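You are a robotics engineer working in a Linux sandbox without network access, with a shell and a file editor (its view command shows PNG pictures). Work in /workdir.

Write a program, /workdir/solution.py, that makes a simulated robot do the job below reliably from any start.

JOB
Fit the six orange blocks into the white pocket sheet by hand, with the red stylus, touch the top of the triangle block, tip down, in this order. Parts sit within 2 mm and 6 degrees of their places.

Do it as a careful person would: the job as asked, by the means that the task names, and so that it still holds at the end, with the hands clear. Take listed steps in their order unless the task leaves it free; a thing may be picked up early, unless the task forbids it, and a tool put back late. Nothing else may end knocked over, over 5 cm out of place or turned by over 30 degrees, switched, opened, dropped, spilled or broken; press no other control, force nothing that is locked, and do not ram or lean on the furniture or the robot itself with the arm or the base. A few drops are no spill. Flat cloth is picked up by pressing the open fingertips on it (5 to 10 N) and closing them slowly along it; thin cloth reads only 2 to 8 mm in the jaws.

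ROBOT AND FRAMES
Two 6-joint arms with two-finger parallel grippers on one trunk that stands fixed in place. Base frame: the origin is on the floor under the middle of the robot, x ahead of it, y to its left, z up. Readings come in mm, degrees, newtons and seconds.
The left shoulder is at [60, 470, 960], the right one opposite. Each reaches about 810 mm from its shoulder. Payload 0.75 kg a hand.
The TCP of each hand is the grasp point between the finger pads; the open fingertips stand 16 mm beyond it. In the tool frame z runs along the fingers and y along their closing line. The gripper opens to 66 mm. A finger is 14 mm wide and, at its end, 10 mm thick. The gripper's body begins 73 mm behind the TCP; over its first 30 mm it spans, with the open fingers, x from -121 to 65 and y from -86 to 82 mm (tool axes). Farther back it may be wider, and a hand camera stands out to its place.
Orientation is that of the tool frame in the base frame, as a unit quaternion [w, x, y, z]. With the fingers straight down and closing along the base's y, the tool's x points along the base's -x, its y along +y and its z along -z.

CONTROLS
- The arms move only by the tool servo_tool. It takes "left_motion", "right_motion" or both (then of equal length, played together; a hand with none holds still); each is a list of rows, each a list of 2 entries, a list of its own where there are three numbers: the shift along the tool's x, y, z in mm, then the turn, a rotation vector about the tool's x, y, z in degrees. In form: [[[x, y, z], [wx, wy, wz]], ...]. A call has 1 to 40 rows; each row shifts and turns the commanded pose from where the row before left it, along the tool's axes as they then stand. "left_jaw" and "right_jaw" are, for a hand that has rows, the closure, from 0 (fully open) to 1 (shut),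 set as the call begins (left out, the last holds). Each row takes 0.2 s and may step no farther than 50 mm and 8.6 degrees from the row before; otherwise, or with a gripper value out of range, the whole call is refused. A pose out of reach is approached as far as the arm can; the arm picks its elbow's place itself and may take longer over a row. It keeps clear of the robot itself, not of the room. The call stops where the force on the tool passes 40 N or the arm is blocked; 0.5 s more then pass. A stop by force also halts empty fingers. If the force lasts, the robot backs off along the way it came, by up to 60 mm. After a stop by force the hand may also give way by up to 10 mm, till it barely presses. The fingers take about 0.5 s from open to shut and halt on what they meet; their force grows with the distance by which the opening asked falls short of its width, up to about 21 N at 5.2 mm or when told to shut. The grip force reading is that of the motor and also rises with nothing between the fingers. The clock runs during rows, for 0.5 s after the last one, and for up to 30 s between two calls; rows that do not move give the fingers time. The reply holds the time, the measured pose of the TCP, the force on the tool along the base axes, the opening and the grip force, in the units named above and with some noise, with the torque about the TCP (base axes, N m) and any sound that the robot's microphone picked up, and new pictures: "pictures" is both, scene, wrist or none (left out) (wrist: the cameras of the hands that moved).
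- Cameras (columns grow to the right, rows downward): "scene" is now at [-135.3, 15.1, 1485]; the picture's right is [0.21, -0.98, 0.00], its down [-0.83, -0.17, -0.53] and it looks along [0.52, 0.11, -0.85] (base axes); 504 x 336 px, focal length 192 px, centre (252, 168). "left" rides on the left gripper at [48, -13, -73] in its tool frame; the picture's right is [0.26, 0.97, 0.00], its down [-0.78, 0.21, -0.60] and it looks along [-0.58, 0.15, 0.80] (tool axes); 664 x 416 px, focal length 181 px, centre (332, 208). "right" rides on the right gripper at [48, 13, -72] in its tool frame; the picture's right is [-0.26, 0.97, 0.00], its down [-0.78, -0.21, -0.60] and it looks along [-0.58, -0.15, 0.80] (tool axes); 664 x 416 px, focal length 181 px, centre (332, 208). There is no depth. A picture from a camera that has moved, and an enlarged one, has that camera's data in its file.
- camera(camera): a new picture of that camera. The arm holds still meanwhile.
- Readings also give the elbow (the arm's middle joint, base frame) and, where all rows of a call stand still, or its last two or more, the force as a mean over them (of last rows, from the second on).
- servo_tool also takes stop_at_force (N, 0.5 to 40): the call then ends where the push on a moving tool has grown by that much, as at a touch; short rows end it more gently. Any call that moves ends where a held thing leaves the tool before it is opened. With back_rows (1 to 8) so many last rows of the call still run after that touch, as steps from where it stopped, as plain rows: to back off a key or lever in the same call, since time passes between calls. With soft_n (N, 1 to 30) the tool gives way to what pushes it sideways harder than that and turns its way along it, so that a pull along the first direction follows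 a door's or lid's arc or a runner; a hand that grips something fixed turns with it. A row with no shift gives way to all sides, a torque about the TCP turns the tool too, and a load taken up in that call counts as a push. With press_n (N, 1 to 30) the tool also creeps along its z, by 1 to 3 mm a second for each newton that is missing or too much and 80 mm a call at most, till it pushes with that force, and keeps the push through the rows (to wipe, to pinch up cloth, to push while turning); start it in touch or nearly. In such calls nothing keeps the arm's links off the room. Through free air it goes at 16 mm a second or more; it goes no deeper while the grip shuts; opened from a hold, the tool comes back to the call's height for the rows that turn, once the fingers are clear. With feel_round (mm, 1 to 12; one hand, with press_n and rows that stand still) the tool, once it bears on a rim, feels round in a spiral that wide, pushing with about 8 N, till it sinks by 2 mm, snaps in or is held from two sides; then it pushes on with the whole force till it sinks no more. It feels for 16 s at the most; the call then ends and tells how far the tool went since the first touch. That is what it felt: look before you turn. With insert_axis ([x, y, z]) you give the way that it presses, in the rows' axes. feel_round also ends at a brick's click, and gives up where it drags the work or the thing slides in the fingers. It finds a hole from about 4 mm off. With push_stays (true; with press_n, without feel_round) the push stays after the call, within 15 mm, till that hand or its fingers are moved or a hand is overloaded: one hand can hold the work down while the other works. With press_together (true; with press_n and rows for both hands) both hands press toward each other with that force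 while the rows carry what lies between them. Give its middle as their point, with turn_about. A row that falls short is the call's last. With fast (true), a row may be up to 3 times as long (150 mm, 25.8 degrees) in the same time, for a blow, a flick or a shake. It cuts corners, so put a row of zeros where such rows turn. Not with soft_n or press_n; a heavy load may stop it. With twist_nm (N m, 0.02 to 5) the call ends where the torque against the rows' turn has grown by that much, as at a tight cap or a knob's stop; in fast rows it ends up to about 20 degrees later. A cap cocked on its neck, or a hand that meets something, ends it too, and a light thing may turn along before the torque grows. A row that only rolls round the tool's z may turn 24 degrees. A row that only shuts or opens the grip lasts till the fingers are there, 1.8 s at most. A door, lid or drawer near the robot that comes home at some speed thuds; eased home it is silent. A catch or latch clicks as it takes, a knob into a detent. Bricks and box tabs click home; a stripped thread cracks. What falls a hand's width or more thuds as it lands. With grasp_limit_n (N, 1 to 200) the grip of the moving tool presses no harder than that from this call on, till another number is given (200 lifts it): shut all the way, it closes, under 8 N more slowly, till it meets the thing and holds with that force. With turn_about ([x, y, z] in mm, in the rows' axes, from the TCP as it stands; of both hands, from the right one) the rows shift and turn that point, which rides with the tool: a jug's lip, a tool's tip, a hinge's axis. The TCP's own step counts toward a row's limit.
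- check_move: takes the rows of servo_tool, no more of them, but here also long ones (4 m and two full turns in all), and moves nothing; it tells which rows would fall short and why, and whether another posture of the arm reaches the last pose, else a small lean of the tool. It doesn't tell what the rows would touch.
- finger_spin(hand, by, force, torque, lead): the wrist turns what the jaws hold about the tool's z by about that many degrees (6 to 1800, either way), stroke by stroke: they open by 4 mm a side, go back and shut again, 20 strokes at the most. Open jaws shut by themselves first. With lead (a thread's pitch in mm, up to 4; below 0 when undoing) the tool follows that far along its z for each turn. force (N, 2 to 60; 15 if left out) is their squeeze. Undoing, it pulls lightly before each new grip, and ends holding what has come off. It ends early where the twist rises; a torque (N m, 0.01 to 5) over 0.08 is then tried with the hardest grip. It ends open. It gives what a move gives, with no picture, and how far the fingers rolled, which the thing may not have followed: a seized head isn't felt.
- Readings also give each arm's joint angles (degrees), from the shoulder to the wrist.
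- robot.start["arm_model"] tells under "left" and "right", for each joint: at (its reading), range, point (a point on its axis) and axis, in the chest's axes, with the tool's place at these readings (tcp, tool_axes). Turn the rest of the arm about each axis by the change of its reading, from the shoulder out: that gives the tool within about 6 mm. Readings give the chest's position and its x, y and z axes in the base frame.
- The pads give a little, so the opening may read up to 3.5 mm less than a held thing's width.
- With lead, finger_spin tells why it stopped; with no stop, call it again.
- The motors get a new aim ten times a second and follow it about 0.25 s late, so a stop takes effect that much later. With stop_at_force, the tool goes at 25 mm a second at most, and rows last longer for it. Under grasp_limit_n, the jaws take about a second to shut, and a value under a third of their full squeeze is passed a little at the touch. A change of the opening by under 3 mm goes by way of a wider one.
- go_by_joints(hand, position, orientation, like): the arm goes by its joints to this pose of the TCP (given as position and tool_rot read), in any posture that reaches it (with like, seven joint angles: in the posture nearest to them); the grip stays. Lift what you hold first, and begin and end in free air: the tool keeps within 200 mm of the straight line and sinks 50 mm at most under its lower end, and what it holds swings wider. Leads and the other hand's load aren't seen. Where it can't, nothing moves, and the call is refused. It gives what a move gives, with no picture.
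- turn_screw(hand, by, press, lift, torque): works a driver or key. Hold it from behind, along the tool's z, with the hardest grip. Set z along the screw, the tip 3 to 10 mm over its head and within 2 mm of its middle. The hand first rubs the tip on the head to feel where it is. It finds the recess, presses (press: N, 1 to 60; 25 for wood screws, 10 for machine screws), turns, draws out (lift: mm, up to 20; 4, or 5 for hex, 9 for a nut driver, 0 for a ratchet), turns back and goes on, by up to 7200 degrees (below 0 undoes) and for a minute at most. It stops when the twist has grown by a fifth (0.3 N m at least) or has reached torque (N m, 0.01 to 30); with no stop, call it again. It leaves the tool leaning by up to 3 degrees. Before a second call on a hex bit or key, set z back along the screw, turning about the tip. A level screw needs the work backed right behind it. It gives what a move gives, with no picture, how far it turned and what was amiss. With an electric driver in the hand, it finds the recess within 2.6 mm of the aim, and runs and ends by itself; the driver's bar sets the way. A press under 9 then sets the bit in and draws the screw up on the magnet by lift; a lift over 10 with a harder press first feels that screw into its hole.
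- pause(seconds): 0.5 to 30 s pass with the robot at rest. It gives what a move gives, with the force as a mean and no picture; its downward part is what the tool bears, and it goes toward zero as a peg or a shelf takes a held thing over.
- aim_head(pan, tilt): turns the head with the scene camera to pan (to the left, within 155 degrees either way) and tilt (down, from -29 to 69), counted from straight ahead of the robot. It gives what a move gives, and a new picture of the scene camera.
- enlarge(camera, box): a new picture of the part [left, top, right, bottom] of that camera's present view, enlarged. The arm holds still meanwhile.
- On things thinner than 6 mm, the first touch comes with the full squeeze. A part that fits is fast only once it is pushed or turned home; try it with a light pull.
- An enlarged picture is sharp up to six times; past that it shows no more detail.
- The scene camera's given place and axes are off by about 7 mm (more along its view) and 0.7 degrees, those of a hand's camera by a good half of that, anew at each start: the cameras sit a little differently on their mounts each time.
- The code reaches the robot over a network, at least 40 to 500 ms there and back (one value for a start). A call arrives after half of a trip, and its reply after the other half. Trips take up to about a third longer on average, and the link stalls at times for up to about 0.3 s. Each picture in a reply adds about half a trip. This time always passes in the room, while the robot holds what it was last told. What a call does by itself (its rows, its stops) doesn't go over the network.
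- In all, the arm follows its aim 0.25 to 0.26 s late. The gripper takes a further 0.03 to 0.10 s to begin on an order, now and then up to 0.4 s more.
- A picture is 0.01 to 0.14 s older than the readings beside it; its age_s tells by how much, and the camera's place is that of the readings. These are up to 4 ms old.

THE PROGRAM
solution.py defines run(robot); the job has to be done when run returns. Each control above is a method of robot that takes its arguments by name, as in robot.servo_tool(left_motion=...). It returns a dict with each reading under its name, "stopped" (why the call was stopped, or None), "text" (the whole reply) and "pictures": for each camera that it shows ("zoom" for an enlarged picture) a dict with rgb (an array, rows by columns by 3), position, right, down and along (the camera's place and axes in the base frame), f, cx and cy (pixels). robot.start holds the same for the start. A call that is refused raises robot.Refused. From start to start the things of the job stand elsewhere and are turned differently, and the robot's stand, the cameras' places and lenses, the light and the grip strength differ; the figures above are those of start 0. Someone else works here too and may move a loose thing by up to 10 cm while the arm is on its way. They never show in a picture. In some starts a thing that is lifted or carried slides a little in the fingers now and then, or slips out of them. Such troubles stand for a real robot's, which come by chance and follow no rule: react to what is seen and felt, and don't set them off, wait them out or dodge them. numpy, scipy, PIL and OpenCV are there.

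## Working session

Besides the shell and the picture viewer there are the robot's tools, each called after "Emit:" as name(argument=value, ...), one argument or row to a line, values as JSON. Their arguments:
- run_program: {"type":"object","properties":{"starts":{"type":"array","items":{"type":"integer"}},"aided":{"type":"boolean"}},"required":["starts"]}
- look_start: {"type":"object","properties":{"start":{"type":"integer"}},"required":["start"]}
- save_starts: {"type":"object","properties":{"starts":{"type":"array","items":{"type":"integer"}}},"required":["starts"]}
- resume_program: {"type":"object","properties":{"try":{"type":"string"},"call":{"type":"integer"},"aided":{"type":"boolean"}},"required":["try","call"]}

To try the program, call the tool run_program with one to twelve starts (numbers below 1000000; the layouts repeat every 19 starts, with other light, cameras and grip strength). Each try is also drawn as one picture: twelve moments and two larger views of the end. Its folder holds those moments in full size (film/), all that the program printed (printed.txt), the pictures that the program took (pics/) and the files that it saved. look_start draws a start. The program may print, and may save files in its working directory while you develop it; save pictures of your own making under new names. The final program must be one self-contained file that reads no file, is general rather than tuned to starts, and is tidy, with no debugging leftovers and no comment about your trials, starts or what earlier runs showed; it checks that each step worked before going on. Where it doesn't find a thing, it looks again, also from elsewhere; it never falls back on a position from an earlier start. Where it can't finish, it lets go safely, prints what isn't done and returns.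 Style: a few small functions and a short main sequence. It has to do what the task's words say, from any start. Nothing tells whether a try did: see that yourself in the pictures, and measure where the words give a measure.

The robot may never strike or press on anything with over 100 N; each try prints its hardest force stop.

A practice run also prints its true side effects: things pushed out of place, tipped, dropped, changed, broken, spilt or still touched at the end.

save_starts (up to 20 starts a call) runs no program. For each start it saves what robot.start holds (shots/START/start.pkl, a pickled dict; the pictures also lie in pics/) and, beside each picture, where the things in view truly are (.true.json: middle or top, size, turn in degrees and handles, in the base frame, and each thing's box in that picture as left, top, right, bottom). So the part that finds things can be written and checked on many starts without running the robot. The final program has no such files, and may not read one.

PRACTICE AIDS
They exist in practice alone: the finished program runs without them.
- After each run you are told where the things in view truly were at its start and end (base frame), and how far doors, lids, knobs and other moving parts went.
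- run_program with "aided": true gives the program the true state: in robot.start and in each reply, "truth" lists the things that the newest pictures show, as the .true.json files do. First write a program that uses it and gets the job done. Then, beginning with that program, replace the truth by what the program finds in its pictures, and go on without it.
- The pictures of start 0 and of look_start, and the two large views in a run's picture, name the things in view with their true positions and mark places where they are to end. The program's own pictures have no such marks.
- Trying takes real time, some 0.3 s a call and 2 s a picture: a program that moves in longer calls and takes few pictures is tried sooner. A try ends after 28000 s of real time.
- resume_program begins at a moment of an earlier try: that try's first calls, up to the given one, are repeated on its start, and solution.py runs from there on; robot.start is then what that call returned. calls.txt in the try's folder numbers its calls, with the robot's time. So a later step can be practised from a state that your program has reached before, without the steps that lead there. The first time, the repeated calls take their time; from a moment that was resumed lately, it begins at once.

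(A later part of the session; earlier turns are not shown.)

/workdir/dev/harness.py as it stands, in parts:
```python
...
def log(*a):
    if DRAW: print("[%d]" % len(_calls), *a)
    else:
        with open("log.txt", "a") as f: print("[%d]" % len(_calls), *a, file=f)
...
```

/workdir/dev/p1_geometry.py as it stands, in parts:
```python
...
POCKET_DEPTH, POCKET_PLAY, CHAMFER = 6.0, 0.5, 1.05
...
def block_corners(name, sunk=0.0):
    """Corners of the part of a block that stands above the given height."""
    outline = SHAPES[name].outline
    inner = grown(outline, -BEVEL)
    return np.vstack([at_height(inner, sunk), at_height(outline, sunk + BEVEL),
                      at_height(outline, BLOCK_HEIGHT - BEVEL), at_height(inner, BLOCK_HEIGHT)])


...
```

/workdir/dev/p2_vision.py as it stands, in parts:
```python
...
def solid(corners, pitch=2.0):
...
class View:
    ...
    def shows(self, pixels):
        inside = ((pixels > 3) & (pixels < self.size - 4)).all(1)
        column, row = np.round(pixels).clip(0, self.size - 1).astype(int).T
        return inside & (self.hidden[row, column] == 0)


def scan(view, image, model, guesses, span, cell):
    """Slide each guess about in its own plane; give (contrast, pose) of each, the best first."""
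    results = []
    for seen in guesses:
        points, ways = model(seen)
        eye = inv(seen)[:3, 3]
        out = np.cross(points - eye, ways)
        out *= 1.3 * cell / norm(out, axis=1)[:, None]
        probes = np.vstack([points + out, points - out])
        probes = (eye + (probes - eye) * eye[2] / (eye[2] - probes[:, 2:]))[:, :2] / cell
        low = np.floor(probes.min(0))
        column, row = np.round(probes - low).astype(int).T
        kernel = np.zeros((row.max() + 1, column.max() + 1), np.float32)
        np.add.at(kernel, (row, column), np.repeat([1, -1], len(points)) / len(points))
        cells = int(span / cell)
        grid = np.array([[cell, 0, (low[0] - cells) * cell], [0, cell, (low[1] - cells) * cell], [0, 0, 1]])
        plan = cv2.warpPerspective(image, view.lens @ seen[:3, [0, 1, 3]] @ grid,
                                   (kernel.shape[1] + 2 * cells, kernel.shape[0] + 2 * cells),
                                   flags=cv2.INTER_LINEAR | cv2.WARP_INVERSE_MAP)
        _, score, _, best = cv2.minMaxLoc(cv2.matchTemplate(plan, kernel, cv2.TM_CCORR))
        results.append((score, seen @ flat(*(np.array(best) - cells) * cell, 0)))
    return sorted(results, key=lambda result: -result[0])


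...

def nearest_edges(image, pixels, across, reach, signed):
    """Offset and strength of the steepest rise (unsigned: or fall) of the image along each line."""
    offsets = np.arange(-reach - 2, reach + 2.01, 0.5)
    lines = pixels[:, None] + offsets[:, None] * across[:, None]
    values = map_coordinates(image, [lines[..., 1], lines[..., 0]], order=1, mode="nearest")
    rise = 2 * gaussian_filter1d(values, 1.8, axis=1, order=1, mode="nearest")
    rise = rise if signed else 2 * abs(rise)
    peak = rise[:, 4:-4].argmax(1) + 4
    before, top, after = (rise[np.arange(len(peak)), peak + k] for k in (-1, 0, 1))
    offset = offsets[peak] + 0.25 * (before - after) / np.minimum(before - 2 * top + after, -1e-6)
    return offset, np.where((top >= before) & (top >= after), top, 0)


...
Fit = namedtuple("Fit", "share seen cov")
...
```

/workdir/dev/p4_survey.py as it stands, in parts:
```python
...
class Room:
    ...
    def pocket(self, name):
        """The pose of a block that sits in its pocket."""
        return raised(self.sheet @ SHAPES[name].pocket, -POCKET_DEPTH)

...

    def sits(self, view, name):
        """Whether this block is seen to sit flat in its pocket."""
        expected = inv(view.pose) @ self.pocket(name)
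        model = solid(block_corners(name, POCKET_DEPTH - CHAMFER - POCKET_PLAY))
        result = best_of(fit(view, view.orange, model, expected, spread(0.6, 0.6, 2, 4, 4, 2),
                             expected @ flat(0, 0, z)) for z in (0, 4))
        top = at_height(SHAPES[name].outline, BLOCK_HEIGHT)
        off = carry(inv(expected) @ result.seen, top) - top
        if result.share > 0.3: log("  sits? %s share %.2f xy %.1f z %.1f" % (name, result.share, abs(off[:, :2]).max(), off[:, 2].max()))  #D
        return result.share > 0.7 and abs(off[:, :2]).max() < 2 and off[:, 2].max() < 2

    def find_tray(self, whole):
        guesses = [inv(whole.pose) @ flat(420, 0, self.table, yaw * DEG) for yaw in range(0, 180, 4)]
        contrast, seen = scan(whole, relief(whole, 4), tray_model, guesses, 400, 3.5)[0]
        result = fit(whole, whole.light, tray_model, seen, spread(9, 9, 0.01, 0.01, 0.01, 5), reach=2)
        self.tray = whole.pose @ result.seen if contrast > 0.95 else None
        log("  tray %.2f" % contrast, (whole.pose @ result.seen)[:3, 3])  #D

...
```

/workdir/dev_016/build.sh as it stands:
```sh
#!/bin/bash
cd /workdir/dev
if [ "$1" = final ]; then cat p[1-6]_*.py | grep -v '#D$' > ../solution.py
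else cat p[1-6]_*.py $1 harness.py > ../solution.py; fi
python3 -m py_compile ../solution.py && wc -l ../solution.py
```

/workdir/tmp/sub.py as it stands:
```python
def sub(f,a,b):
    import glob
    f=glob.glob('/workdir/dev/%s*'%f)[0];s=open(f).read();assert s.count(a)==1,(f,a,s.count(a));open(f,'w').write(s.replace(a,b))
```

```bash
cd /workdir; cat dev/p5_plan.py
```

```text
# ---------------------------------------------------------------- planning

# The gripper's rail, camera, bracket and wrist, as points in the tool frame.
BODY = np.vstack([lattice((-40, 45), (-88, 88), (-100, -73)), lattice((37, 65), (-27, 27), (-86, -60)),
                  lattice((-121, -51), (-26, 26), (-115, -73)), lattice((-35, 35), (-35, 35), (-200, -115), 24)])
MARGINS = (0.5, 2, 3.5, 5, 8, 16)
GRIP_HEIGHT = POCKET_DEPTH + 2.5
# A hand that is tilted farther than this from the vertical does not see the sheet under it.
BLIND_TILT = 72 * DEG
# Tilt and roll of the hand in degrees, and how much higher than usual it grips.
EASY_LEANS = [(tilt, 0, 0) for tilt in range(-8, 33, 8)]
BOLD_LEANS = list(itertools.product(range(-16, 49, 8), (0, -12, 12), (0, 2.5)))

# A grasp: the tool's pose in the thing's frame, the thing's width in the jaws, and a cost.
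Grasp = namedtuple("Grasp", "arm pose width cost")
# A transfer: take the thing with this grasp and opening, and bring it to this pose.
# If it is relayed, the thing only waits there for another grasp.
Transfer = namedtuple("Transfer", "cost name grasp opening target relayed")


def finger_points(gap):
    backs = np.array([0, 4, 8, 13, 19, 26, 34, 44, 55, 70, 85])
    return np.array([(x, side * (gap / 2 + y), 16 - back) for back in backs for side in (-1, 1)
                     for x in np.linspace(-3.5 - 0.36 * min(back, 55), 10.5 + 0.42 * min(back, 55), 4)
                     for y in (0, 4 + 0.43 * min(back, 55))])


def obstacles(room, without):
    """Everything to keep clear of: its pose, its outline and its height above the table."""
    things = [(np.eye(4), ROBOT_PLATE, ROBOT_PLATE_TOP - room.table), (room.sheet, SHEET, SHEET_HEIGHT)]
    things += [(room.case, *part) for part in KEEP_OUT]
    if room.tray is not None:
        things += [(room.tray, TRAY, TRAY_FLOOR)] + [(room.tray, side, TRAY_RIM) for side in TRAY_SIDES]
    if room.stand is not None:
        things.append((room.stand, arc(STAND_RADIUS + 1, 12), STAND_FLOOR))
        things.append((room.stand, arc(TUBE_RADIUS + 1, 12), STAND_FLOOR + TUBE_HEIGHT))
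        if without != "stylus":
            things.append((room.stand, arc(BORE_RADIUS + 2, 12), STAND_FLOOR + STYLUS_LENGTH))
    return things + [(pose, SHAPES[name].outline, pose[2, 3] + BLOCK_HEIGHT - room.table)
                     for name, pose in room.blocks().items() if name != without]


class Ground:
    """Height maps of the obstacles, one for each margin by which they are widened."""

    def __init__(self, room, without=None, tallest=255):
        self.origin, self.attempts = np.array([0, -700, room.table]), room.attempts
        self.lift = 55 if without == "stylus" else 25
        self.maps = {margin: np.zeros((1400, 1000), np.uint8) for margin in MARGINS}
        things = [thing for thing in obstacles(room, without) if thing[2] <= tallest]
        for pose, outline, height in sorted(things, key=lambda thing: thing[2]):
            for margin, heights in self.maps.items():
                corners = carry(pose, at_height(grown(outline, margin), 0)) - self.origin
                cv2.fillConvexPoly(heights, np.int32(corners[:, :2].round()), round(height))

    def headroom(self, poses, points, margin):
        """For each pose, the least height of these points above what is under them."""
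        x, y, z = np.moveaxis(poses[:, :3, :3] @ points.T + (poses[:, :3, 3] - self.origin)[..., None], 1, 0)
        return (z - self.maps[margin][np.int32(y + 0.5).clip(0, 1399), np.int32(x + 0.5).clip(0, 999)]).min(1)

    def resting(self, stylus):
        """The pose of a stylus that lies at about this one, as low as the ground lets it."""
        x, y, _ = stylus[:3, 2]
        base = flat(*carry(stylus, [0, 0, STYLUS_LENGTH / 2]), np.arctan2(y, x))
        poses = np.array([base @ about_y(slope * DEG) @ LYING for slope in range(-20, 21)])
        heights = self.headroom(poses, lattice((0, 0), (0, 0), (0, STYLUS_LENGTH), 2), 0.5)
        return raised(poses[heights.argmax()], STYLUS_WIDTH / 2 - heights.max())

    def repeats(self, grasp, pose):
        """A cost for grasps like those tried at the same place before, so that others get their turn."""
        gaps = [twist(inv(tool) @ pose @ grasp.pose) for _, arm, tool in self.attempts if arm is grasp.arm]
        return 3 * sum(norm(gap[:3]) < 10 and norm(gap[3:]) < 12 * DEG for gap in gaps)

    def costs(self, grasp, poses, spare):
        """How awkward a grasp is on a thing at these poses; infinite out of reach or in a clash."""
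        tools, arm = np.reshape(poses, (-1, 4, 4)) @ grasp.pose, grasp.arm
        costs = np.full(len(tools), np.inf)
        fine = arm.reaches(tools) & arm.reaches(raised(tools, self.lift))
        if fine.any():
            tools, fingers = tools[fine], finger_points(grasp.width + spare)
            clashes = np.array([self.headroom(tools, fingers, margin) < 0.7 for margin in MARGINS[:4]])
            _, _, elbow, _, bend, spin = arm.posture(tools).T / DEG
            awkward = ((35 - elbow).clip(0) / 8) ** 2 + ((28 - bend).clip(0) / 8) ** 2 + abs(spin) / 200
            blocked = clashes[0] | (self.headroom(tools, BODY, 8) < 8)
            costs[fine] = np.where(blocked, np.inf, grasp.cost + awkward + 1.5 * clashes.sum(0))
        return costs


def block_grasps(name, arms, leans):
    """Grasps along each grip line, with the hand tilted about that line and rolled across it."""
    shape, grasps = SHAPES[name], []
    lines = [(angle, 0) for angle in shape.firm_grips] + [(angle, 6) for angle in shape.corner_grips]
    for (angle, cost), flip in itertools.product(lines, (-90, 90)):
        turn = flat(0, 0, 0, (angle + flip) * DEG)
        x, y, _ = carry(inv(turn), at_height(shape.outline, 0)).T
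        contacts = x[y > y.max() - 0.1], x[y < y.min() + 0.1]
        middle = (max(map(min, contacts)) + min(map(max, contacts))) / 2
        for arm, (tilt, roll, higher) in itertools.product(arms, leans):
            height = GRIP_HEIGHT + higher + 7 * abs(np.sin(tilt * DEG))
            tips = frame((middle, (y.max() + y.min()) / 2, height), (roll * DEG, 0, 0))
            pose = turn @ tips @ pointing(tilt * DEG) @ frame(-FINGER_TIP)
            grasps.append(Grasp(arm, pose, np.ptp(y), cost + higher + (tilt / 16) ** 2 + abs(roll) / 2))
    return grasps


def stylus_holds(standing):
    """Tilt to the stylus's axis, height along it, how far the fingertips pass the axis, and a cost."""
    if standing:
        return [(tilt, height, 8, ((tilt - 36) / 24) ** 2)
                for tilt in range(24, 77, 4) for height in range(48, 85, 12)]
    return [(tilt, height, min(4, (low - 7 * abs(np.cos(tilt * DEG))) / np.sin(tilt * DEG)),
             ((tilt - 72) / 24) ** 2 + 5.2 - low)
            for tilt in range(54, 127, 8) for height in range(24, 85, 12) for low in (5.2, 2.7)]


def stylus_grasps(room, ground):
    """Each hold twice: from the side that is easiest now, and from above as the stylus lies."""
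    spins, grasps = turned(np.eye(4), 60), []
    for arm, (tilt, height, depth, cost) in itertools.product(room.arms, stylus_holds(upright(room.stylus))):
        pose = frame((0, 0, height)) @ pointing(tilt * DEG) @ frame([0, 0, depth] - FINGER_TIP)
        grasp = Grasp(arm, pose, STYLUS_WIDTH, cost + abs(height - 74) / 30)
        spin = spins[ground.costs(grasp, room.stylus @ spins, 7).argmin()]
        grasps += [grasp, grasp._replace(pose=spin @ pose)]
    return grasps


def taking(ground, grasp, pose):
    """The cost of taking a thing with this grasp, and the opening to do it with."""
    cost, spare = min((ground.costs(grasp, pose, spare)[0] + extra, spare) for spare, extra in ((14, 0), (7, 2)))
    return cost + ground.repeats(grasp, pose), grasp.width + spare


def easiest(ground, grasp, poses, extra=0):
    """The least cost of setting a thing down at one of these poses, and that pose."""
    costs = ground.costs(grasp, poses, 10) + extra
    return costs.min(), poses[costs.argmin()]


def finishing(room, ground, name, grasp):
    """The cost of doing with a held thing what the job asks, and the pose to bring it to."""
    if name != "stylus":
        return easiest(ground, grasp, turned(room.pocket(name), SHAPES[name].folds))
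    tops, slants = turned(raised(room.pocket("triangle"), BLOCK_HEIGHT), 60), np.array([0, 12, -12])
    tops = np.vstack([tops @ frame(turn=slant * DEG * grasp.pose[:3, 1]) for slant in slants])
    blind = (tops @ grasp.pose)[:, 2, 2] > -np.cos(BLIND_TILT)
    cost, target = easiest(ground, grasp, tops, np.where(blind, np.inf, np.repeat(abs(slants) / 2, 60)))
    return cost + easiest(ground, grasp, turned(room.stand, 60))[0], target


def turned(pose, count):
    return np.array([pose @ flat(0, 0, 0, 2 * np.pi * k / count) for k in range(count)])


def free_spots(room, ground, name):
    """Poses on the tray and on the sheet's margins where a thing can wait."""
    spots = [room.sheet @ flat(x, y, 0) for x in (-35, 35) for y in (-78, 78)]
    if room.tray is not None:
        spots += [room.tray @ frame(point) for point in lattice((-64, 64), (-39, 39), (TRAY_FLOOR,) * 2, 40)]
    spots = np.vstack([turned(spot, 18) for spot in spots])
    outline, rest = (rectangle(STYLUS_LENGTH, 40), LYING) if name == "stylus" else (SHAPES[name].outline, np.eye(4))
    return spots[ground.headroom(spots, around(at_height(outline, 0), 4)[0], 8) > -2] @ rest


def cheapest(options):
    return min((option for option in options if option and option.cost < np.inf),
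               key=lambda option: option.cost, default=None)


def transfers(room, name, leans, relayed):
    """Ways to finish with a thing, or to bring it to a spot from where a second grasp can do that."""
    ground, pose = Ground(room, name), room.loose.get(name, room.stylus)
    grasps = stylus_grasps(room, ground) if name == "stylus" else block_grasps(name, room.arms, leans)
    if relayed:
        spots = free_spots(room, ground, name)
        if not len(spots):
            return
        finals = [(finishing(room, ground, name, grasp)[0], grasp) for grasp in grasps]
        limit = min(cost for cost, _ in finals) + 4
        onward = np.min([cost + ground.costs(grasp, spots, 14) for cost, grasp in finals if cost <= limit], axis=0)
        onward += norm((spots - room.sheet)[:, :2, 3], axis=1) / 500
        onward += 4 * (1 + sum(attempt[0] == name for attempt in room.attempts))
    for grasp in grasps:
        cost, opening = taking(ground, grasp, pose)
        if cost < np.inf:
            rest, target = easiest(ground, grasp, spots, onward) if relayed else finishing(room, ground, name, grasp)
            yield Transfer(cost + rest, name, grasp, opening, target, relayed)


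def plan(room):
    """The easiest next transfer; relays and bold grasps are weighed only while nothing is easy."""
    names, best = list(room.loose), None
    stages = [(EASY_LEANS, False, 6), (EASY_LEANS, True, 16), (BOLD_LEANS, False, 16), (BOLD_LEANS, True, np.inf)]
    if len(room.seated) == len(SHAPES) and room.stylus is not None:
        names, stages = ["stylus"], stages[:1 if upright(room.stylus) else 2]
    for leans, relayed, enough in stages:
        best = cheapest([option for name in names for option in transfers(room, name, leans, relayed)] + [best])
        if best and best.cost < enough:
            break
    if best is None:
        raise Trouble("nothing that is left can be seen and reached")
    return best
```

```bash
cd /workdir; cat dev/p6_skills.py
```

```text
# ---------------------------------------------------------------- moving and looking

def travel(arm, goal, ground):
    """Rise, cross and sink to a pose, going no higher than it takes to clear everything."""
    last = arm.posture(goal)
    way = np.array([arm.tool(between(arm.joints, last, share)) for share in np.linspace(0, 1, 60)])
    lack = 11 - ground.headroom(way, np.vstack([BODY, finger_points(arm.gap), arm.load]), 16)
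    level = (way[:, 2, 3] + lack)[lack > 0].max(initial=0)
    for pose in (arm.tool(), goal):
        if pose[2, 3] < level - 1:
            arm.move(raised(pose, level - pose[2, 3]))
    arm.move(goal)


def parking(arm):
    return frame(arm.shoulder + [250, 0, 70]) @ pointing(0)


def park(room, arm):
    travel(arm, parking(arm), Ground(room))
    arm.anchor()


def viewpoint(room, arm, place, height, turn):
    """A pose in reach from which the hand's camera sees a place on the table."""
    way = (place - arm.shoulder)[:2]
    x, y = arm.shoulder[:2] + way * min(1 - 60 / norm(way), 590 / norm(way))
    return flat(x, y, room.table + height, np.arctan2(way[1], way[0]) + turn * DEG) @ pointing(15 * DEG)


def see_fingertips(arm):
    """Find where the camera sits on the hand, from the fingertips before a light ground."""
    view = arm.look(carry(arm.tool(), FINGER_TIP + at_height(rectangle(60, arm.gap + 50), -10)))
    view.hidden[:] = 0
    model = fingers_model(arm.gap)
    guesses = [inv(arm.eye()) @ frame(FINGER_TIP + [0, 0, z]) for z in range(-12, 13, 2)]
    starts = [seen for _, seen in scan(view, relief(view, 25), model, guesses, 14, 0.5)[:2]]
    return arm.calibrate(view, model, lambda errors: inv(arm.eye(errors)) @ frame(FINGER_TIP), starts, 0.5)


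def see_sheet(room, arm, span=15):
    """Correct the arm's errors by the sheet, which is searched for within the span."""
    view = arm.look(carry(room.sheet, at_height(grown(SHEET, 5 + span / 2), 0)))
    view.hide_colour(np.minimum(view.orange, view.red))
    guesses = [inv(view.pose) @ room.sheet @ flat(0, 0, z * span / 4, yaw * DEG)
               for yaw in np.arange(-span / 5, span / 5 + 1, 1.5) for z in (-1, 0, 1)]
    starts = [None] + [seen for _, seen in scan(view, relief(view, 10), sheet_sketch, guesses, span, 2.0)[:2]]

    def seen_with(errors):
        return inv(arm.tool(errors=errors) @ arm.eye(errors)) @ room.sheet
    return arm.calibrate(view, sheet_model, seen_with, starts, 0.65)


def see_block(arm, name, pose, span):
    """Where a block that is expected near this pose lies, by the hand's camera."""
    view = arm.look(ball(raised(pose, 9)[:3, 3], 32 + span))
    guesses = [pose @ flat(0, 0, z * span / 3, yaw * DEG) for yaw in range(-12, 13, 4) for z in range(3)]
    share, found = match(view, view.orange, block_corners(name), guesses, span)
    log("  see %s %.2f" % (name, share), (found - pose)[:3, 3], twist(inv(pose) @ found)[3:] / DEG)  #D
    draw(view, solid(block_corners(name)), inv(view.pose) @ found, "blk")  #D
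    if share < 0.6:
        raise Trouble(f"the {name} block is not where it was seen")
    return found


def see_stand(arm, pose, span):
    """Where the stand is, by the hand's camera; if that does not make it out, the expected pose."""
    view = arm.look(np.vstack([ball(pose[:3, 3], 40 + span), ball(arm.tool()[:3, 3], 5)]))
    view.hide_colour(view.red)
    share, found = search(view, view.light, stand_model, pose, span, signed=False)
    log("  see stand %.2f" % share, (found - pose)[:3, 3])  #D
    draw(view, stand_model, inv(view.pose) @ found, "stand")  #D
    return found if share > 0.55 else pose


def see_stylus(arm, pose, span):
    """Where the stylus stands or lies, by the hand's camera."""
    view = arm.look(np.vstack([ball(end, 15 + span) for end in carry(pose, [(0, 0, 10), (0, 0, 95)])]))
    share, found = search(view, view.red, solid(stylus_corners(upright(pose))), pose, span)
    log("  see stylus %.2f" % share, (found - pose)[:3, 3], twist(inv(pose) @ found)[3:] / DEG)  #D
    draw(view, solid(stylus_corners(upright(pose))), inv(view.pose) @ found, "sty")  #D
    if share < 0.45:
        raise Trouble("the stylus is not where it was seen")
    return found


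def see_held(room, arm, name):
    """Find the thing between the fingers anew, since it may have slid."""
    corners = stylus_corners() if name == "stylus" else block_corners(name)
    view = arm.look(np.vstack([ball(point, 12) for point in carry(arm.tool() @ arm.held(), corners)]))
    for other, pose in room.blocks().items():
        if name not in (other, "stylus"):
            view.hide(pose, block_corners(other))
    image = view.red if name == "stylus" else view.orange
    starts = [inv(view.pose) @ raised(view.pose @ arm.in_view, -slide) for slide in (0, 4, 8)]
    best = fit_solid(view, image, corners, starts, (8, 40))
    log("  held %s %.2f gap %.1f" % (name, best.share, arm.gap), twist(inv(arm.in_view) @ best.seen) / [1, 1, 1, DEG, DEG, DEG])  #D
    draw(view, solid(corners), best.seen, "held")  #D
    if best.share < 0.55 or arm.gap < 6:
        raise Trouble(f"the {name} is not in the fingers")
    arm.hold(arm.eye() @ best.seen, corners)


def learn_errors(room, arm):
    """Learn the errors of the arm and of its camera's mount."""
    arm.grip(44)
    fingertips = sheets = 0
    for height, turn in ((170, 0), (150, 25), (150, -25), (190, 10), (140, -10)):
        travel(arm, viewpoint(room, arm, room.sheet[:3, 3], height, turn), Ground(room))
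        fingertips += see_fingertips(arm)
        sheets += see_sheet(room, arm, 60)
        if min(fingertips, sheets) >= 2:
            break
    park(room, arm)
    log("errors", arm.errors[:6] / DEG, arm.errors[6:12], arm.errors[12:] / DEG)  #D
    if not (fingertips and sheets):
        raise Trouble(f"the {arm.side} hand's camera does not make out its fingers and the sheet")


def look_out(room, place, height):
    """Search round a place with the camera of the nearer hand."""
    log("LOOKOUT", place)  #D
    arm = min(room.arms, key=lambda arm: norm(arm.shoulder - place))
    arm.grip(FULL_GAP)
    travel(arm, viewpoint(room, arm, place, height, 0), Ground(room))
    see_sheet(room, arm, 30)
    room.find_things(arm, arm.look())
    park(room, arm)


def look_round(room):
    """Survey the table with the head; look with the hands for what that does not show well."""
    room.survey()
    if room.stylus is not None and not upright(room.stylus):
        middle, room.stylus = carry(room.stylus, [0, 0, STYLUS_LENGTH / 2]), None
        tried(room, look_out, room, middle, 150)
    for y in (-100, 100, -350, 350):
        if not room.all_seen():
            tried(room, look_out, room, np.array([400, y, room.table]), 220)


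# ---------------------------------------------------------------- handling

def close_on(arm, grasp, pose, corners):
    """Sink from just above a thing and grip it."""
    goal = pose @ grasp.pose
    arm.sink(goal)
    short = (arm.tool() - goal)[2, 3]
    log("  sunk", (arm.tool() - goal)[:3, 3])  #D
    if short > 2:
        arm.sink(raised(goal, 0.5 - short))
        log("  sunk", (arm.tool() - goal)[:3, 3])  #D
    if (arm.tool() - goal)[2, 3] > 3.5:
        raise Trouble("the fingers landed on something")
    arm.grip(0)
    log("  gripped gap %.1f of %.1f" % (arm.gap, grasp.width), (arm.tool() - goal)[:3, 3])  #D
    if not -6 < arm.gap - grasp.width < 3:
        raise Trouble("the fingers did not close as planned")
    arm.hold(inv(arm.tool()) @ pose, corners)
    arm.origin = arm.joints, arm.held()


def origin(arm):
    """The pose that the held thing was taken from."""
    joints, held = arm.origin
    return arm.tool(joints) @ held


def let_go(arm, grasp):
    arm.grip(max(arm.gap + 4, grasp.width + 10))
    arm.hold(None)
    arm.move(raised(arm.tool(), 30), 10)


def bring(room, arm, name, target, height):
    travel(arm, raised(target, height) @ inv(arm.held()), Ground(room, name))


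def hover(room, arm, name, target, height, within):
    """Hold the thing just over its place, by where it now lies in the fingers."""
    see_held(room, arm, name)
    arm.settle(raised(target, height) @ inv(arm.held()), within)


def hover_on_sheet(room, arm, name, target, height, within):
    if not (see_sheet(room, arm) or see_sheet(room, arm, 30)):
        raise Trouble("the sheet is not where it was seen")
    hover(room, arm, name, target, height, within)


def press(arm, target, depth):
    """Aim the held thing so far below its place; give how high above that place it comes to rest."""
    arm.sink(raised(target, -depth) @ inv(arm.held()))
    log("  pressed", depth, twist(inv(target) @ arm.tool() @ arm.held()) / [1, 1, 1, DEG, DEG, DEG])  #D
    return (arm.tool() @ arm.held() - target)[2, 3]


def take_block(room, transfer):
    name, grasp = transfer.name, transfer.grasp
    arm, pose = grasp.arm, room.loose[name]
    arm.grip(transfer.opening)
    travel(arm, raised(pose @ grasp.pose, 35), Ground(room))
    for span, within in ((18, 4), (5, 2)):
        pose = see_block(arm, name, pose, span)
        arm.settle(raised(pose @ grasp.pose, 14), within)
    close_on(arm, grasp, pose, block_corners(name))
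    see_held(room, arm, name)


def insert(room, arm, name, target):
    """Press the block into its pocket; where it stays on the rim, lift it and aim anew."""
    bring(room, arm, name, target, 28)
    hover_on_sheet(room, arm, name, target, POCKET_DEPTH + 6, 3)
    for _ in range(6):
        hover_on_sheet(room, arm, name, target, POCKET_DEPTH + 3.5, 1.0)
        if press(arm, target, 2.5) < 3:
            return
        arm.move(raised(target, POCKET_DEPTH + 7) @ inv(arm.held()), 5)
    raise Trouble(f"the {name} block does not go into its pocket")


def take_stylus(room, transfer):
    grasp, arm, pose = transfer.grasp, transfer.grasp.arm, room.stylus
    arm.grip(transfer.opening)
    travel(arm, raised(pose @ grasp.pose, 60), Ground(room))
    for span, height, within in ((18, 50, 3), (5, 12, 1.5)):
        pose = see_stylus(arm, pose, span)
        arm.settle(raised(pose @ grasp.pose, height), within)
    close_on(arm, grasp, pose, stylus_corners())
    arm.move(raised(arm.tool(), TUBE_HEIGHT + 18), 5)
    see_held(room, arm, "stylus")
    arm.origin = arm.origin[0], arm.held()


def touch(room, arm, target):
    """Set the tip of the stylus on the triangle block: the arm stays behind its aim once it is there."""
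    bring(room, arm, "stylus", target, 25)
    hover_on_sheet(room, arm, "stylus", target, 8, 2.5)
    for depth in (7, 10, 13):
        if press(arm, target, depth) + depth > 5:
            room.robot.pause(seconds=1)
            return
    raise Trouble("the stylus met nothing")


def put_back(room, arm, pose):
    """Set the stylus into the bore of its stand; where it stays on the rim, lift it and aim anew."""
    bring(room, arm, "stylus", pose, TUBE_HEIGHT + 25)
    pose = see_stand(arm, pose, 8)
    hover(room, arm, "stylus", pose, TUBE_HEIGHT + 14, 2.5)
    for shift in [(0, 0), *arc(4, 6)]:
        target = see_stand(arm, flat(*shift, 0) @ pose, 4)
        hover(room, arm, "stylus", target, TUBE_HEIGHT + 6, 1.5)
        if press(arm, raised(target, TUBE_HEIGHT - 12), 0) < 6 and press(arm, target, 2) < 15:
            return
        arm.move(raised(target, TUBE_HEIGHT + 14) @ inv(arm.held()), 5)
    raise Trouble("the stylus does not go into its stand")


def use_stylus(room, grasp, target):
    if not room.touched:
        touch(room, grasp.arm, target)
        room.touched = True
    _, home = easiest(Ground(room, "stylus"), grasp._replace(pose=inv(grasp.arm.held())), turned(room.stand, 60))
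    put_back(room, grasp.arm, origin(grasp.arm) if upright(room.stylus) else home)


def set_down(room, arm, name, target):
    bring(room, arm, name, target, 28)
    see_sheet(room, arm)
    hover(room, arm, name, target, 8, 2.5)
    press(arm, target, 3)


def carry_out(room, transfer):
    name, arm, target = transfer.name, transfer.grasp.arm, transfer.target
    (take_stylus if name == "stylus" else take_block)(room, transfer)
    if transfer.relayed:
        set_down(room, arm, name, target)
    elif name == "stylus":
        use_stylus(room, transfer.grasp, target)
    else:
        insert(room, arm, name, target)
    if name != "stylus":
        room.loose[name] = target


def take_back(room, arm, name):
    """Set a thing that is still in the fingers down where it was taken from."""
    if len(arm.load) and arm.gap > 6:
        clear = TUBE_HEIGHT + 15 if name == "stylus" else 15
        bring(room, arm, name, origin(arm), clear + 10)
        arm.settle(raised(origin(arm), clear) @ inv(arm.held()), 2)
        press(arm, origin(arm), 1)


def tried(room, action, *arguments):
    """Whether a step went through; if not, say why."""
    try:
        action(*arguments)
    except (Trouble, room.robot.Refused) as trouble:
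        log("TROUBLE", trouble)  #D
        print("Trouble:", trouble)
        return False
    return True


# ---------------------------------------------------------------- the job

def get_ready(room):
    for arm in room.arms:
        arm.move(parking(arm))
    room.survey()
    for arm in room.arms:
        learn_errors(room, arm)


def next_step(room):
    """Move the next block or, once all sit, use the stylus; end with the hand empty and parked."""
    transfer = plan(room)
    arm, pose = transfer.grasp.arm, room.loose.get(transfer.name, room.stylus)
    log("  from", pose[:3, 3], pose[:3, 2], transfer.grasp.pose[:3, 3])  #D
    log("PLAN", transfer.name, arm.side, "cost %.1f tilt %.0f" % (transfer.cost, np.arccos(-transfer.grasp.pose[2, 2]) / DEG), transfer.target[:3, 3], "relay" * transfer.relayed)  #D
    room.attempts.append((transfer.name, arm, pose @ transfer.grasp.pose))
    if not tried(room, carry_out, room, transfer):
        tried(room, take_back, room, arm, transfer.name)
    tried(room, let_go, arm, transfer.grasp)
    if not tried(room, park, room, arm):
        park(room, arm)


def run(robot):
    room = Room(robot, [Arm(robot, side) for side in ("left", "right")])
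    try:
        get_ready(room)
        look_round(room)
        while room.undone() and len(room.attempts) < 30:
            next_step(room)
            look_round(room)
    except (Trouble, robot.Refused) as trouble:
        print("Stopped:", trouble)
    print("Not done: " + ", ".join(room.undone()) if room.undone() else "Done.")
```

```bash
cd /workdir; cat tmp/s3.py; echo ------; cat tmp/s4.py; echo -----; cat tmp/lib.py; echo ------; cat dev/harness.py; echo -----; cat dev/t_drop2.py; echo ----; cat tmp/st.py tmp/g.py tmp/c.py tmp/sub.py; cat dev/mk_drop.sh; ls runs | tail -40; du -sh runs; df -h /workdir | tail -1
```

```text
from s2 import *
import re,collections,os
def bulge(view,sheet,name):
    seen=sheet@raised(SHAPES[name].pocket,-6)
    points,ways=solid(block_corners(name,4.45))(seen);pixels=view.pixels(seen,points);keep=view.shows(pixels)
    if keep.mean()<.6:return None
    points,ways,pixels=points[keep],ways[keep],pixels[keep]
    across=(view.pixels(seen,points+.01*ways)-pixels)[:,::-1]*[-1,1];across/=norm(across,axis=1)[:,None]
    span=view.lens[0,0]/seen[2,3]
    off,st=nearest_edges(view.orange,pixels,across,np.ceil(4*span),True);f=st>6
    if f.sum()<5:return (0,9,9)
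    return f.mean(),np.percentile(off[f],96)/span,np.percentile(off[f],10)/span
out=[]
for run in sys.argv[1:]:
    L=open(glob.glob('/workdir/runs/%s*'%run)[0]+'/log.txt').readlines();calls=load(run)[1];seated=[];sheet=None;lastn=None;k=0
    for l in L:
        n=int(l[1:l.index(']')])
        if 'sheet share' in l:lastn=n
        if 'survey:' in l:
            w=re.findall(r'-?\d+\.\d*',l);sheet=flat(*map(float,w[:3]),float(w[3])*DEG);seated=re.findall(r"'(\w+)'",l.split('loose')[0])
            v=View(pic(run,lastn));r=sheet_in(v)
            if r.share>.85:out+=[(run,lastn,'head',nm,nm in seated,bulge(v,r.seen,nm)) for nm in SHAPES]
        if 'calib' in l and len(seated)>=2 and (k:=k+1)%2:
            v=View(pic(run,n));side=l.split()[2];rep=[c[2] for c in calls[:n] if side+'_finger_gap' in c[2]][-1]
            tool=frame(rep[side+'_position'],Rotation.from_quat(np.roll(rep[side+'_tool_rot'],-1)).as_rotvec())
            for sd in(-1,1):v.hide(tool,finger_corners(rep[side+'_finger_gap'],sd),4*DEG)
            h=v.hidden.copy();v.hide_colour(v.orange)
            g=[inv(v.pose)@sheet@flat(0,0,z*10,yaw*DEG) for yaw in np.arange(-9,10,1.5) for z in(-2,-1,0,1,2)]
            r=best_of(fit(v,v.light,sheet_model,s,spread(20,20,20,5,5,5),reach=9) for _,s in scan(v,relief(v,10),sheet_sketch,g,50,2)[:3])
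            r=fit(v,v.light,sheet_model,r.seen,spread(20,20,20,5,5,5),reach=4);v.hidden=h
            if r.share>.75:out+=[(run,n,'hand',nm,True,b) for nm in seated if (b:=bulge(v,r.seen,nm))]
pickle.dump(out,open('bulge_%s.pkl'%sys.argv[1],'wb'))
------
import pickle,glob,numpy as np,collections
np.set_printoptions(precision=2,suppress=True,linewidth=200)
o=sum([pickle.load(open(f,'rb')) for f in glob.glob('bulge_*.pkl')],[])
for cam in('head','hand'):
    v=np.array([x[5] for x in o if x[2]==cam and x[4] and x[5] and not(x[0]=='027_start7' and x[3]=='square')]);print(cam,len(v),'found',np.percentile(v[:,0],[0,1,5,50]),'out',np.percentile(v[:,1],[50,95,99,100]),'in',np.percentile(v[:,2],[0,1,5,50]))
    print([(x[0],x[1],x[3][:4],np.round(x[5],1).tolist()) for x in o if x[2]==cam and x[4] and x[5] and (x[5][1]>1.1 or x[5][0]<.7)][:16])
print('unseated',[(x[0],x[1],x[3][:4],np.round(x[5],1).tolist()) for x in o if not x[4] and x[5] and x[5][0]>.5][:12])
-----
import sys,pickle,cv2,glob,numpy as np,functools
sys.path.insert(0,'/workdir');import solution as S;from solution import *
@functools.lru_cache(3)
def load(run):return pickle.load(open(glob.glob('/workdir/runs/%s*'%run)[0]+'/calls.pkl','rb'))
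def pic(run,n):
    p=dict(list(load(run)[1][n-1][2]['pictures'].values())[0]);p['rgb']=cv2.imdecode(p['rgb'],1);return p
------
# development only: logging, recording and drawing
import pickle as _pk, time as _time, os as _os
np.set_printoptions(precision=2, suppress=True, linewidth=200)
_calls = []
DRAW = False
def log(*a):
    if DRAW: print("[%d]" % len(_calls), *a)
    else:
        with open("log.txt", "a") as f: print("[%d]" % len(_calls), *a, file=f)
def draw(view, model, seen, tag):
    if not DRAW: return
    _pk.dump((len(_calls), seen, view.pose, view.hidden), open("/workdir/tmp/draw/%03d_%s.pkl" % (len(_calls), tag), "wb"))
    im = np.uint8(np.clip(np.exp(view.light / 130) - 60, 0, 255))
    im = np.dstack([im, im, np.uint8(np.clip(im - view.orange * .5 - view.red, 0, 255))])
    im[view.hidden > 0, 0] = np.maximum(im[view.hidden > 0, 0], 90)
    im = cv2.resize(im, None, fx=2, fy=2, interpolation=cv2.INTER_CUBIC)
    for u in view.pixels(seen, model(seen)[0]).clip(-999, 9999): cv2.circle(im, tuple(np.int32((u * 2 + .5) * 8)), 10, (0, 255, 0), -1, cv2.LINE_AA, 3)
    cv2.imwrite("/workdir/tmp/draw/%03d_%s.png" % (len(_calls), tag), im)
class _Recorder:
    def __init__(s, robot):
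        s._r = robot; s.start = robot.start; s.Refused = robot.Refused; s.truth = None
        if s.start["time_s"] > 1 and not getattr(robot, "replay", False) is True:
            base = _pk.load(open("/workdir/runs/017_start2/calls.pkl", "rb"))[0]
            s.start = {"arm_model": base["arm_model"], **s.start, **robot.pause(seconds=0.5)}
            s.start["pictures"] = {c: robot.camera(camera=c)["pictures"][c] for c in ("scene", "left", "right")}
        global _start; _start = s.start
    def __getattr__(s, name):
        def call(**k):
            r = getattr(s._r, name)(**k)
            if r.get("truth"): s.truth = r["truth"]
            rec = dict(r); rec["pictures"] = {c: {**p, "rgb": cv2.imencode(".png", p["rgb"])[1]} for c, p in r.get("pictures", {}).items()}
            _calls.append((name, k, rec))
            if r.get("stopped"): log("STOPPED", r["stopped"])
            return r
        return call
_run = run
def run(robot):
    t = _time.time()
    try: _run(_Recorder(robot))
    finally:
        print("real time %.0f s, calls %d, pictures %d" % (_time.time() - t, len(_calls), sum(len(c[2]["pictures"]) for c in _calls)))
        if not getattr(robot, "replay", False) is True: _pk.dump((_start, _calls), open("calls.pkl", "wb"))
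-----

# practice only: let blocks fall on the way, to try the recovery
_bring, _count = bring, [0]
_rng = None
def bring(room, arm, name, target, height):
    global _rng
    if _rng is None: _rng = np.random.default_rng(SEED + int(room.sheet[0, 3] * 100))
    if name != "stylus" and _count[0] < DROPS and _rng.uniform() < 0.6:
        _count[0] += 1
        goal = raised(target, height) @ inv(arm.held())
        way = np.array([arm.tool(between(arm.joints, arm.posture(goal), s)) for s in np.linspace(0, 1, 60)])
        lack = 11 - Ground(room, name).headroom(way, np.vstack([BODY, finger_points(arm.gap), arm.load]), 16)
        level = max(goal[2, 3], (way[:, 2, 3] + lack)[lack > 0].max(initial=0))
        there = way[_rng.integers(8, 58)]
        travel(arm, raised(there, level - there[2, 3]), Ground(room, name))
        log("DROP", name, (arm.tool() @ arm.held())[:3, 3])
        arm.grip(66); room.robot.pause(seconds=2)
        arm.hold(None)
        raise Trouble("let fall")
    _bring(room, arm, name, target, height)
----
import sys,glob,re
for d in sorted(glob.glob('/workdir/runs/%s*'%sys.argv[1])):
    print(d.split('/')[-1],end=': ');out=''
    for l in open(d+'/log.txt'):
        if 'PLAN' in l:w=l.split();out+=' |%s %s%s'%(w[2][:4],w[3][0],w[7])
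        m=re.search(r'pressed (\S+) \[ *(\S+) +(\S+) +(\S+)',l)
        if m and m[1]!='3':out+=' (%.1f %.1f %.1f)'%tuple(map(float,m.groups()[1:]))
        if 'TROUBLE' in l:out+=' !'+l.split()[0]+' '.join(l.split()[2:9])
        if 'LOOKOUT' in l:out+=' LOOK'
    print(out)
import sys,pickle,cv2,glob,numpy as np
# g.py RUN cols width calls...  -> raw pictures montage
run=glob.glob('/workdir/runs/%s*'%sys.argv[1])[0];start,calls=pickle.load(open(run+'/calls.pkl','rb'))
cols,w=int(sys.argv[2]),int(sys.argv[3]);ims=[]
for n in sys.argv[4:]:
    p=list(calls[int(n)-1][2]['pictures'].values())[0];im=cv2.imdecode(p['rgb'],1)[...,::-1]
    im=np.ascontiguousarray(cv2.resize(im,(w,int(w*.63)),interpolation=cv2.INTER_CUBIC));cv2.putText(im,n,(4,14),0,.5,(0,255,255),1);ims.append(im)
while len(ims)%cols:ims.append(ims[0]*0)
cv2.imwrite('/workdir/tmp/a.png',np.vstack([np.hstack(ims[i:i+cols]) for i in range(0,len(ims),cols)]))
import sys,pickle,glob,numpy as np
np.set_printoptions(precision=2,suppress=True,linewidth=200)
start,calls=pickle.load(open(glob.glob('/workdir/runs/%s*'%sys.argv[1])[0]+'/calls.pkl','rb'));h=sys.argv[2]
for i in range(int(sys.argv[3]),int(sys.argv[4])+1):
    n,k,r=calls[i-1]
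    if h+'_position' in r: print(i,n,len(k.get(h+'_motion',[])),r['time_s'],r[h+'_position'],'F',r[h+'_wrist_force'],'gap',r[h+'_finger_gap'],r[h+'_grip_force'],r.get('sound',''),r['stopped'] or '')
def sub(f,a,b):
    import glob
    f=glob.glob('/workdir/dev/%s*'%f)[0];s=open(f).read();assert s.count(a)==1,(f,a,s.count(a));open(f,'w').write(s.replace(a,b))
#!/bin/bash
# mk_drop.sh SEED 'python list of drops' [file]
cd /workdir/dev; (echo; echo "SEED, DROPS = $1, $2"; cat ${3:-t_drop.py}) > t_tmp.py; ./build.sh t_tmp.py
005_start0
006_start0
007_start0
008_start0
009_start0
010_start0
011_start0
012_start0
013_start0
013_start8
014_start0
015_start0
015_start4
016_start13
016_start17
016_start5
016_start9
017_start14
017_start17
017_start18
017_start2
018_start14
019_start14
020_start14
021_start10
021_start3
021_start6
021_start7
022_start11
022_start12
022_start15
022_start16
023_start16
024_start14
025_start14
026_start7
027_start1
027_start12
027_start7
027_start8
2.4G	runs
/dev/vda        252G  5.5G   76G   7% /
```

```bash
cd /workdir; cp -r dev dev_027; cd tmp; cat > e1.py <<'EOF'
from sub import sub
sub('p2','''def nearest_edges(image, pixels, across, reach, signed):
''','''def shown_edges(view, model, seen):
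    """The model's points that the view shows, their pixels, outward directions, and pixels to the mm."""
    points, ways = model(seen)
    pixels = view.pixels(seen, points)
    across = (view.pixels(seen, points + 0.01 * ways) - pixels)[:, ::-1] * [-100, 100]
    scale, keep = norm(across, axis=1) + 1e-9, view.shows(pixels)
    return points[keep], pixels[keep], (across / scale[:, None])[keep], scale[keep]


def nearest_edges(image, pixels, across, reach, signed=True):
''')
sub('p2','''"""Offset and strength of the steepest rise (unsigned: or fall) of the image along each line."""''',
 '''"""The offset of the image's steepest rise (unsigned: or fall) on each line; whether it is an edge."""''')
sub('p2','''    return offset, np.where((top >= before) & (top >= after), top, 0)''','''    return offset, (top >= before) & (top >= after) & (top > 6)''')
sub('p2','''        points, ways = model(seen)
        pixels = view.pixels(seen, points)
        keep = view.shows(pixels)
        if keep.sum() < 15:
            return Fit(0.0, expected, cov)
        points, pixels = points[keep], pixels[keep]
        across = (view.pixels(seen, points + 0.01 * ways[keep]) - pixels)[:, ::-1] * [-100, 100]
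        scale = norm(across, axis=1) + 1e-9
        across /= scale[:, None]
        offset, strength = nearest_edges(image, pixels, across, radius, signed)
        goal, found, weight = (pixels * across).sum(1) + offset, strength > 6, np.minimum(scale / 1.5, 1)
''','''        points, pixels, across, scale = shown_edges(view, model, seen)
        if len(points) < 15:
            return Fit(0.0, expected, cov)
        offset, found = nearest_edges(image, pixels, across, radius, signed)
        goal, weight = (pixels * across).sum(1) + offset, np.minimum(scale / 1.5, 1)
''')
s=open('/workdir/dev/p4_survey.py').read()
a=s.index('    def sits(self');b=s.index('    def find_tray')
s=s[:a]+'''    def sits(self, view, name):
        """Whether this block has the outline that it has when it sits flat in its pocket."""
        seen = inv(view.pose) @ self.pocket(name)
        model = solid(block_corners(name, POCKET_DEPTH - CHAMFER - POCKET_PLAY))
        _, pixels, across, _ = shown_edges(view, model, seen)
        scale = view.lens[0, 0] / seen[2, 3]
        offset, found = nearest_edges(view.orange, pixels, across, np.ceil(4 * scale))
        if found.sum() < max(15, 0.65 * len(found)):
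            return False
        dent, bulge = np.percentile(offset[found] / scale, [10, 96])
        log("  sits? %s found %.2f dent %.2f bulge %.2f" % (name, found.mean(), dent, bulge))  #D
        return dent > -1.8 and bulge < 1.3

'''+s[b:]
open('/workdir/dev/p4_survey.py','w').write(s)
EOF
python3 e1.py; cd ..; dev/build.sh; cat dev/replay.py; grep -n "sheet share\|survey:\|PLAN\|DROP\|TROUBLE" runs/027_start8/log.txt | sed -n 1,80p | cut -c1-190
```

```text
1435 ../solution.py
import sys,pickle,cv2,os,glob,shutil
sys.path.insert(0,'/workdir');import solution as S
run=glob.glob('/workdir/runs/%s*'%sys.argv[1])[0]
start,calls=pickle.load(open(run+'/calls.pkl','rb'))
class R:
    replay=True;Refused=type('Refused',(Exception,),{})
    def __init__(s):s.start=start;s.i=0
    def __getattr__(s,name):
        def call(**k):
            if s.i>=len(calls) or calls[s.i][0]!=name: print('replay diverges at',s.i,name);os._exit(0)
            r=dict(calls[s.i][2]);s.i+=1
            r['pictures']={c:{**p,'rgb':cv2.imdecode(p['rgb'],1)} for c,p in r['pictures'].items()};return r
        return call
shutil.rmtree('/workdir/tmp/draw',True);os.makedirs('/workdir/tmp/draw');S.DRAW=True
S.run(R())
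1:[6] sheet share 0.79
10:[10] survey: sheet [299.05 246.96 778.73] -90.69 seated [] loose ['diamond', 'pentagon', 'semicircle', 'square', 'trapezoid', 'triangle']
21:[30] sheet share 0.78
30:[34] survey: sheet [299.04 246.96 778.73] -90.68 seated [] loose ['diamond', 'pentagon', 'semicircle', 'square', 'trapezoid', 'triangle']
32:[34] PLAN pentagon left cost 0.1 tilt 0 [262.22 177.39 772.73] 
50:[61] sheet share 0.78
60:[66] survey: sheet [299.42 246.66 778.73] -90.60 seated [] loose ['diamond', 'pentagon', 'semicircle', 'square', 'trapezoid', 'triangle']
62:[66] PLAN pentagon left cost 0.1 tilt 0 [262.69 177.04 772.73] 
70:[77] DROP pentagon [263.55 174.05 803.52]
71:[79] TROUBLE let fall
72:[85] sheet share 0.78
82:[90] survey: sheet [299.48 247.37 778.73] -90.69 seated [] loose ['diamond', 'pentagon', 'semicircle', 'square', 'trapezoid', 'triangle']
84:[90] PLAN pentagon left cost 0.2 tilt 0 [262.65 177.8  772.73] 
93:[102] DROP pentagon [264.02 174.76 802.26]
94:[104] TROUBLE let fall
95:[110] sheet share 0.78
104:[115] survey: sheet [298.99 244.56 778.73] -90.74 seated [] loose ['diamond', 'pentagon', 'semicircle', 'square', 'trapezoid', 'triangle']
106:[115] PLAN pentagon left cost 0.1 tilt 0 [262.09 175.03 772.73] 
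114:[126] DROP pentagon [262.83 186.72 802.79]
115:[128] TROUBLE let fall
116:[134] sheet share 0.78
125:[139] survey: sheet [299.01 244.57 778.73] -90.75 seated [] loose ['diamond', 'pentagon', 'semicircle', 'square', 'trapezoid', 'triangle']
127:[139] PLAN pentagon left cost 0.3 tilt 0 [262.1  175.04 772.73] 
135:[150] DROP pentagon [262.99 179.57 801.59]
136:[152] TROUBLE let fall
137:[158] sheet share 0.78
146:[163] survey: sheet [299.01 244.57 778.73] -90.75 seated [] loose ['diamond', 'pentagon', 'semicircle', 'square', 'trapezoid', 'triangle']
148:[163] PLAN pentagon left cost 0.1 tilt 0 [262.1  175.04 772.73] 
156:[174] DROP pentagon [270.75 187.82 801.46]
157:[176] TROUBLE let fall
158:[182] sheet share 0.78
167:[187] survey: sheet [299.01 244.57 778.73] -90.75 seated [] loose ['diamond', 'pentagon', 'semicircle', 'square', 'trapezoid', 'triangle']
169:[187] PLAN pentagon left cost 0.2 tilt 0 [262.1  175.04 772.73] 
177:[198] DROP pentagon [265.49 180.59 801.15]
178:[200] TROUBLE let fall
179:[206] sheet share 0.78
187:[211] survey: sheet [299.   244.57 778.73] -90.75 seated [] loose ['diamond', 'semicircle', 'square', 'trapezoid', 'triangle']
197:[237] PLAN diamond left cost 0.4 tilt 0 [335.91 314.09 772.73] 
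205:[248] DROP diamond [264.99  79.66 799.35]
206:[250] TROUBLE let fall
207:[256] sheet share 0.78
214:[261] survey: sheet [299.01 244.57 778.73] -90.75 seated [] loose ['semicircle', 'square', 'trapezoid', 'triangle']
225:[290] PLAN semicircle left cost 0.4 tilt 0 [334.09 174.11 772.73] 
236:[302] TROUBLE the left arm fell short: stopped in row 5 (left hand): the force on the tool passed its limit at 46 N (the readings are from after the stop); the commanded pose is now the 
237:[308] sheet share 0.78
244:[313] survey: sheet [299.01 244.57 778.73] -90.75 seated [] loose ['semicircle', 'square', 'trapezoid', 'triangle']
254:[342] PLAN square left cost 0.6 tilt 0 [263.92 315.03 772.73] 
269:[366] sheet share 0.77
277:[370] survey: sheet [299.   244.57 778.73] -90.74 seated ['square'] loose ['pentagon', 'semicircle', 'trapezoid', 'triangle']
287:[397] PLAN pentagon left cost 0.2 tilt 0 [262.1  175.04 772.73] 
303:[422] sheet share 0.77
311:[426] survey: sheet [299.47 244.2  778.73] -90.66 seated ['pentagon', 'square'] loose ['semicircle', 'trapezoid', 'triangle']
321:[453] PLAN semicircle left cost 3.2 tilt 16 [334.66 173.79 772.73] 
333:[466] TROUBLE the semicircle is not in the fingers
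337:[477] sheet share 0.78
346:[481] survey: sheet [299.49 244.19 778.73] -90.65 seated ['pentagon', 'square'] loose ['diamond', 'semicircle', 'trapezoid', 'triangle']
348:[481] PLAN semicircle left cost 1.0 tilt 8 [334.69 173.79 772.73] 
350:[484] TROUBLE the semicircle block is not where it was seen
351:[490] sheet share 0.78
360:[494] survey: sheet [299.49 244.19 778.73] -90.65 seated ['pentagon', 'square'] loose ['diamond', 'semicircle', 'trapezoid', 'triangle']
362:[494] PLAN diamond left cost 1.7 tilt 0 [336.28 313.78 772.73] 
378:[519] sheet share 0.77
387:[523] survey: sheet [299.77 244.24 778.73] -90.70 seated ['diamond', 'pentagon', 'square'] loose ['semicircle', 'trapezoid', 'triangle']
389:[523] PLAN semicircle left cost 1.1 tilt 8 [334.92 173.8  772.73] 
391:[526] TROUBLE the semicircle block is not where it was seen
392:[532] sheet share 0.77
401:[536] survey: sheet [299.78 244.24 778.73] -90.70 seated ['diamond', 'pentagon', 'square'] loose ['semicircle', 'trapezoid', 'triangle']
403:[536] PLAN semicircle left cost 4.0 tilt 8 [334.92 173.8  772.73] 
405:[539] TROUBLE the semicircle block is not where it was seen
406:[545] sheet share 0.77
415:[549] survey: sheet [299.78 244.24 778.73] -90.70 seated ['diamond', 'pentagon', 'square'] loose ['semicircle', 'trapezoid', 'triangle']
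417:[549] PLAN semicircle left cost 4.1 tilt 8 [334.92 173.8  772.73] 
419:[552] TROUBLE the semicircle block is not where it was seen
420:[558] sheet share 0.77
429:[562] survey: sheet [299.78 244.24 778.73] -90.70 seated ['diamond', 'pentagon', 'square'] loose ['semicircle', 'trapezoid', 'triangle']
431:[562] PLAN triangle right cost 4.9 tilt 0 [291.22  26.58 770.73] relay
444:[584] sheet share 0.77
453:[587] survey: sheet [299.78 244.24 778.73] -90.70 seated ['diamond', 'pentagon', 'square'] loose ['semicircle', 'trapezoid', 'triangle']
455:[587] PLAN triangle left cost 0.2 tilt 0 [335.77 243.8  772.73] 
471:[612] sheet share 0.76
```

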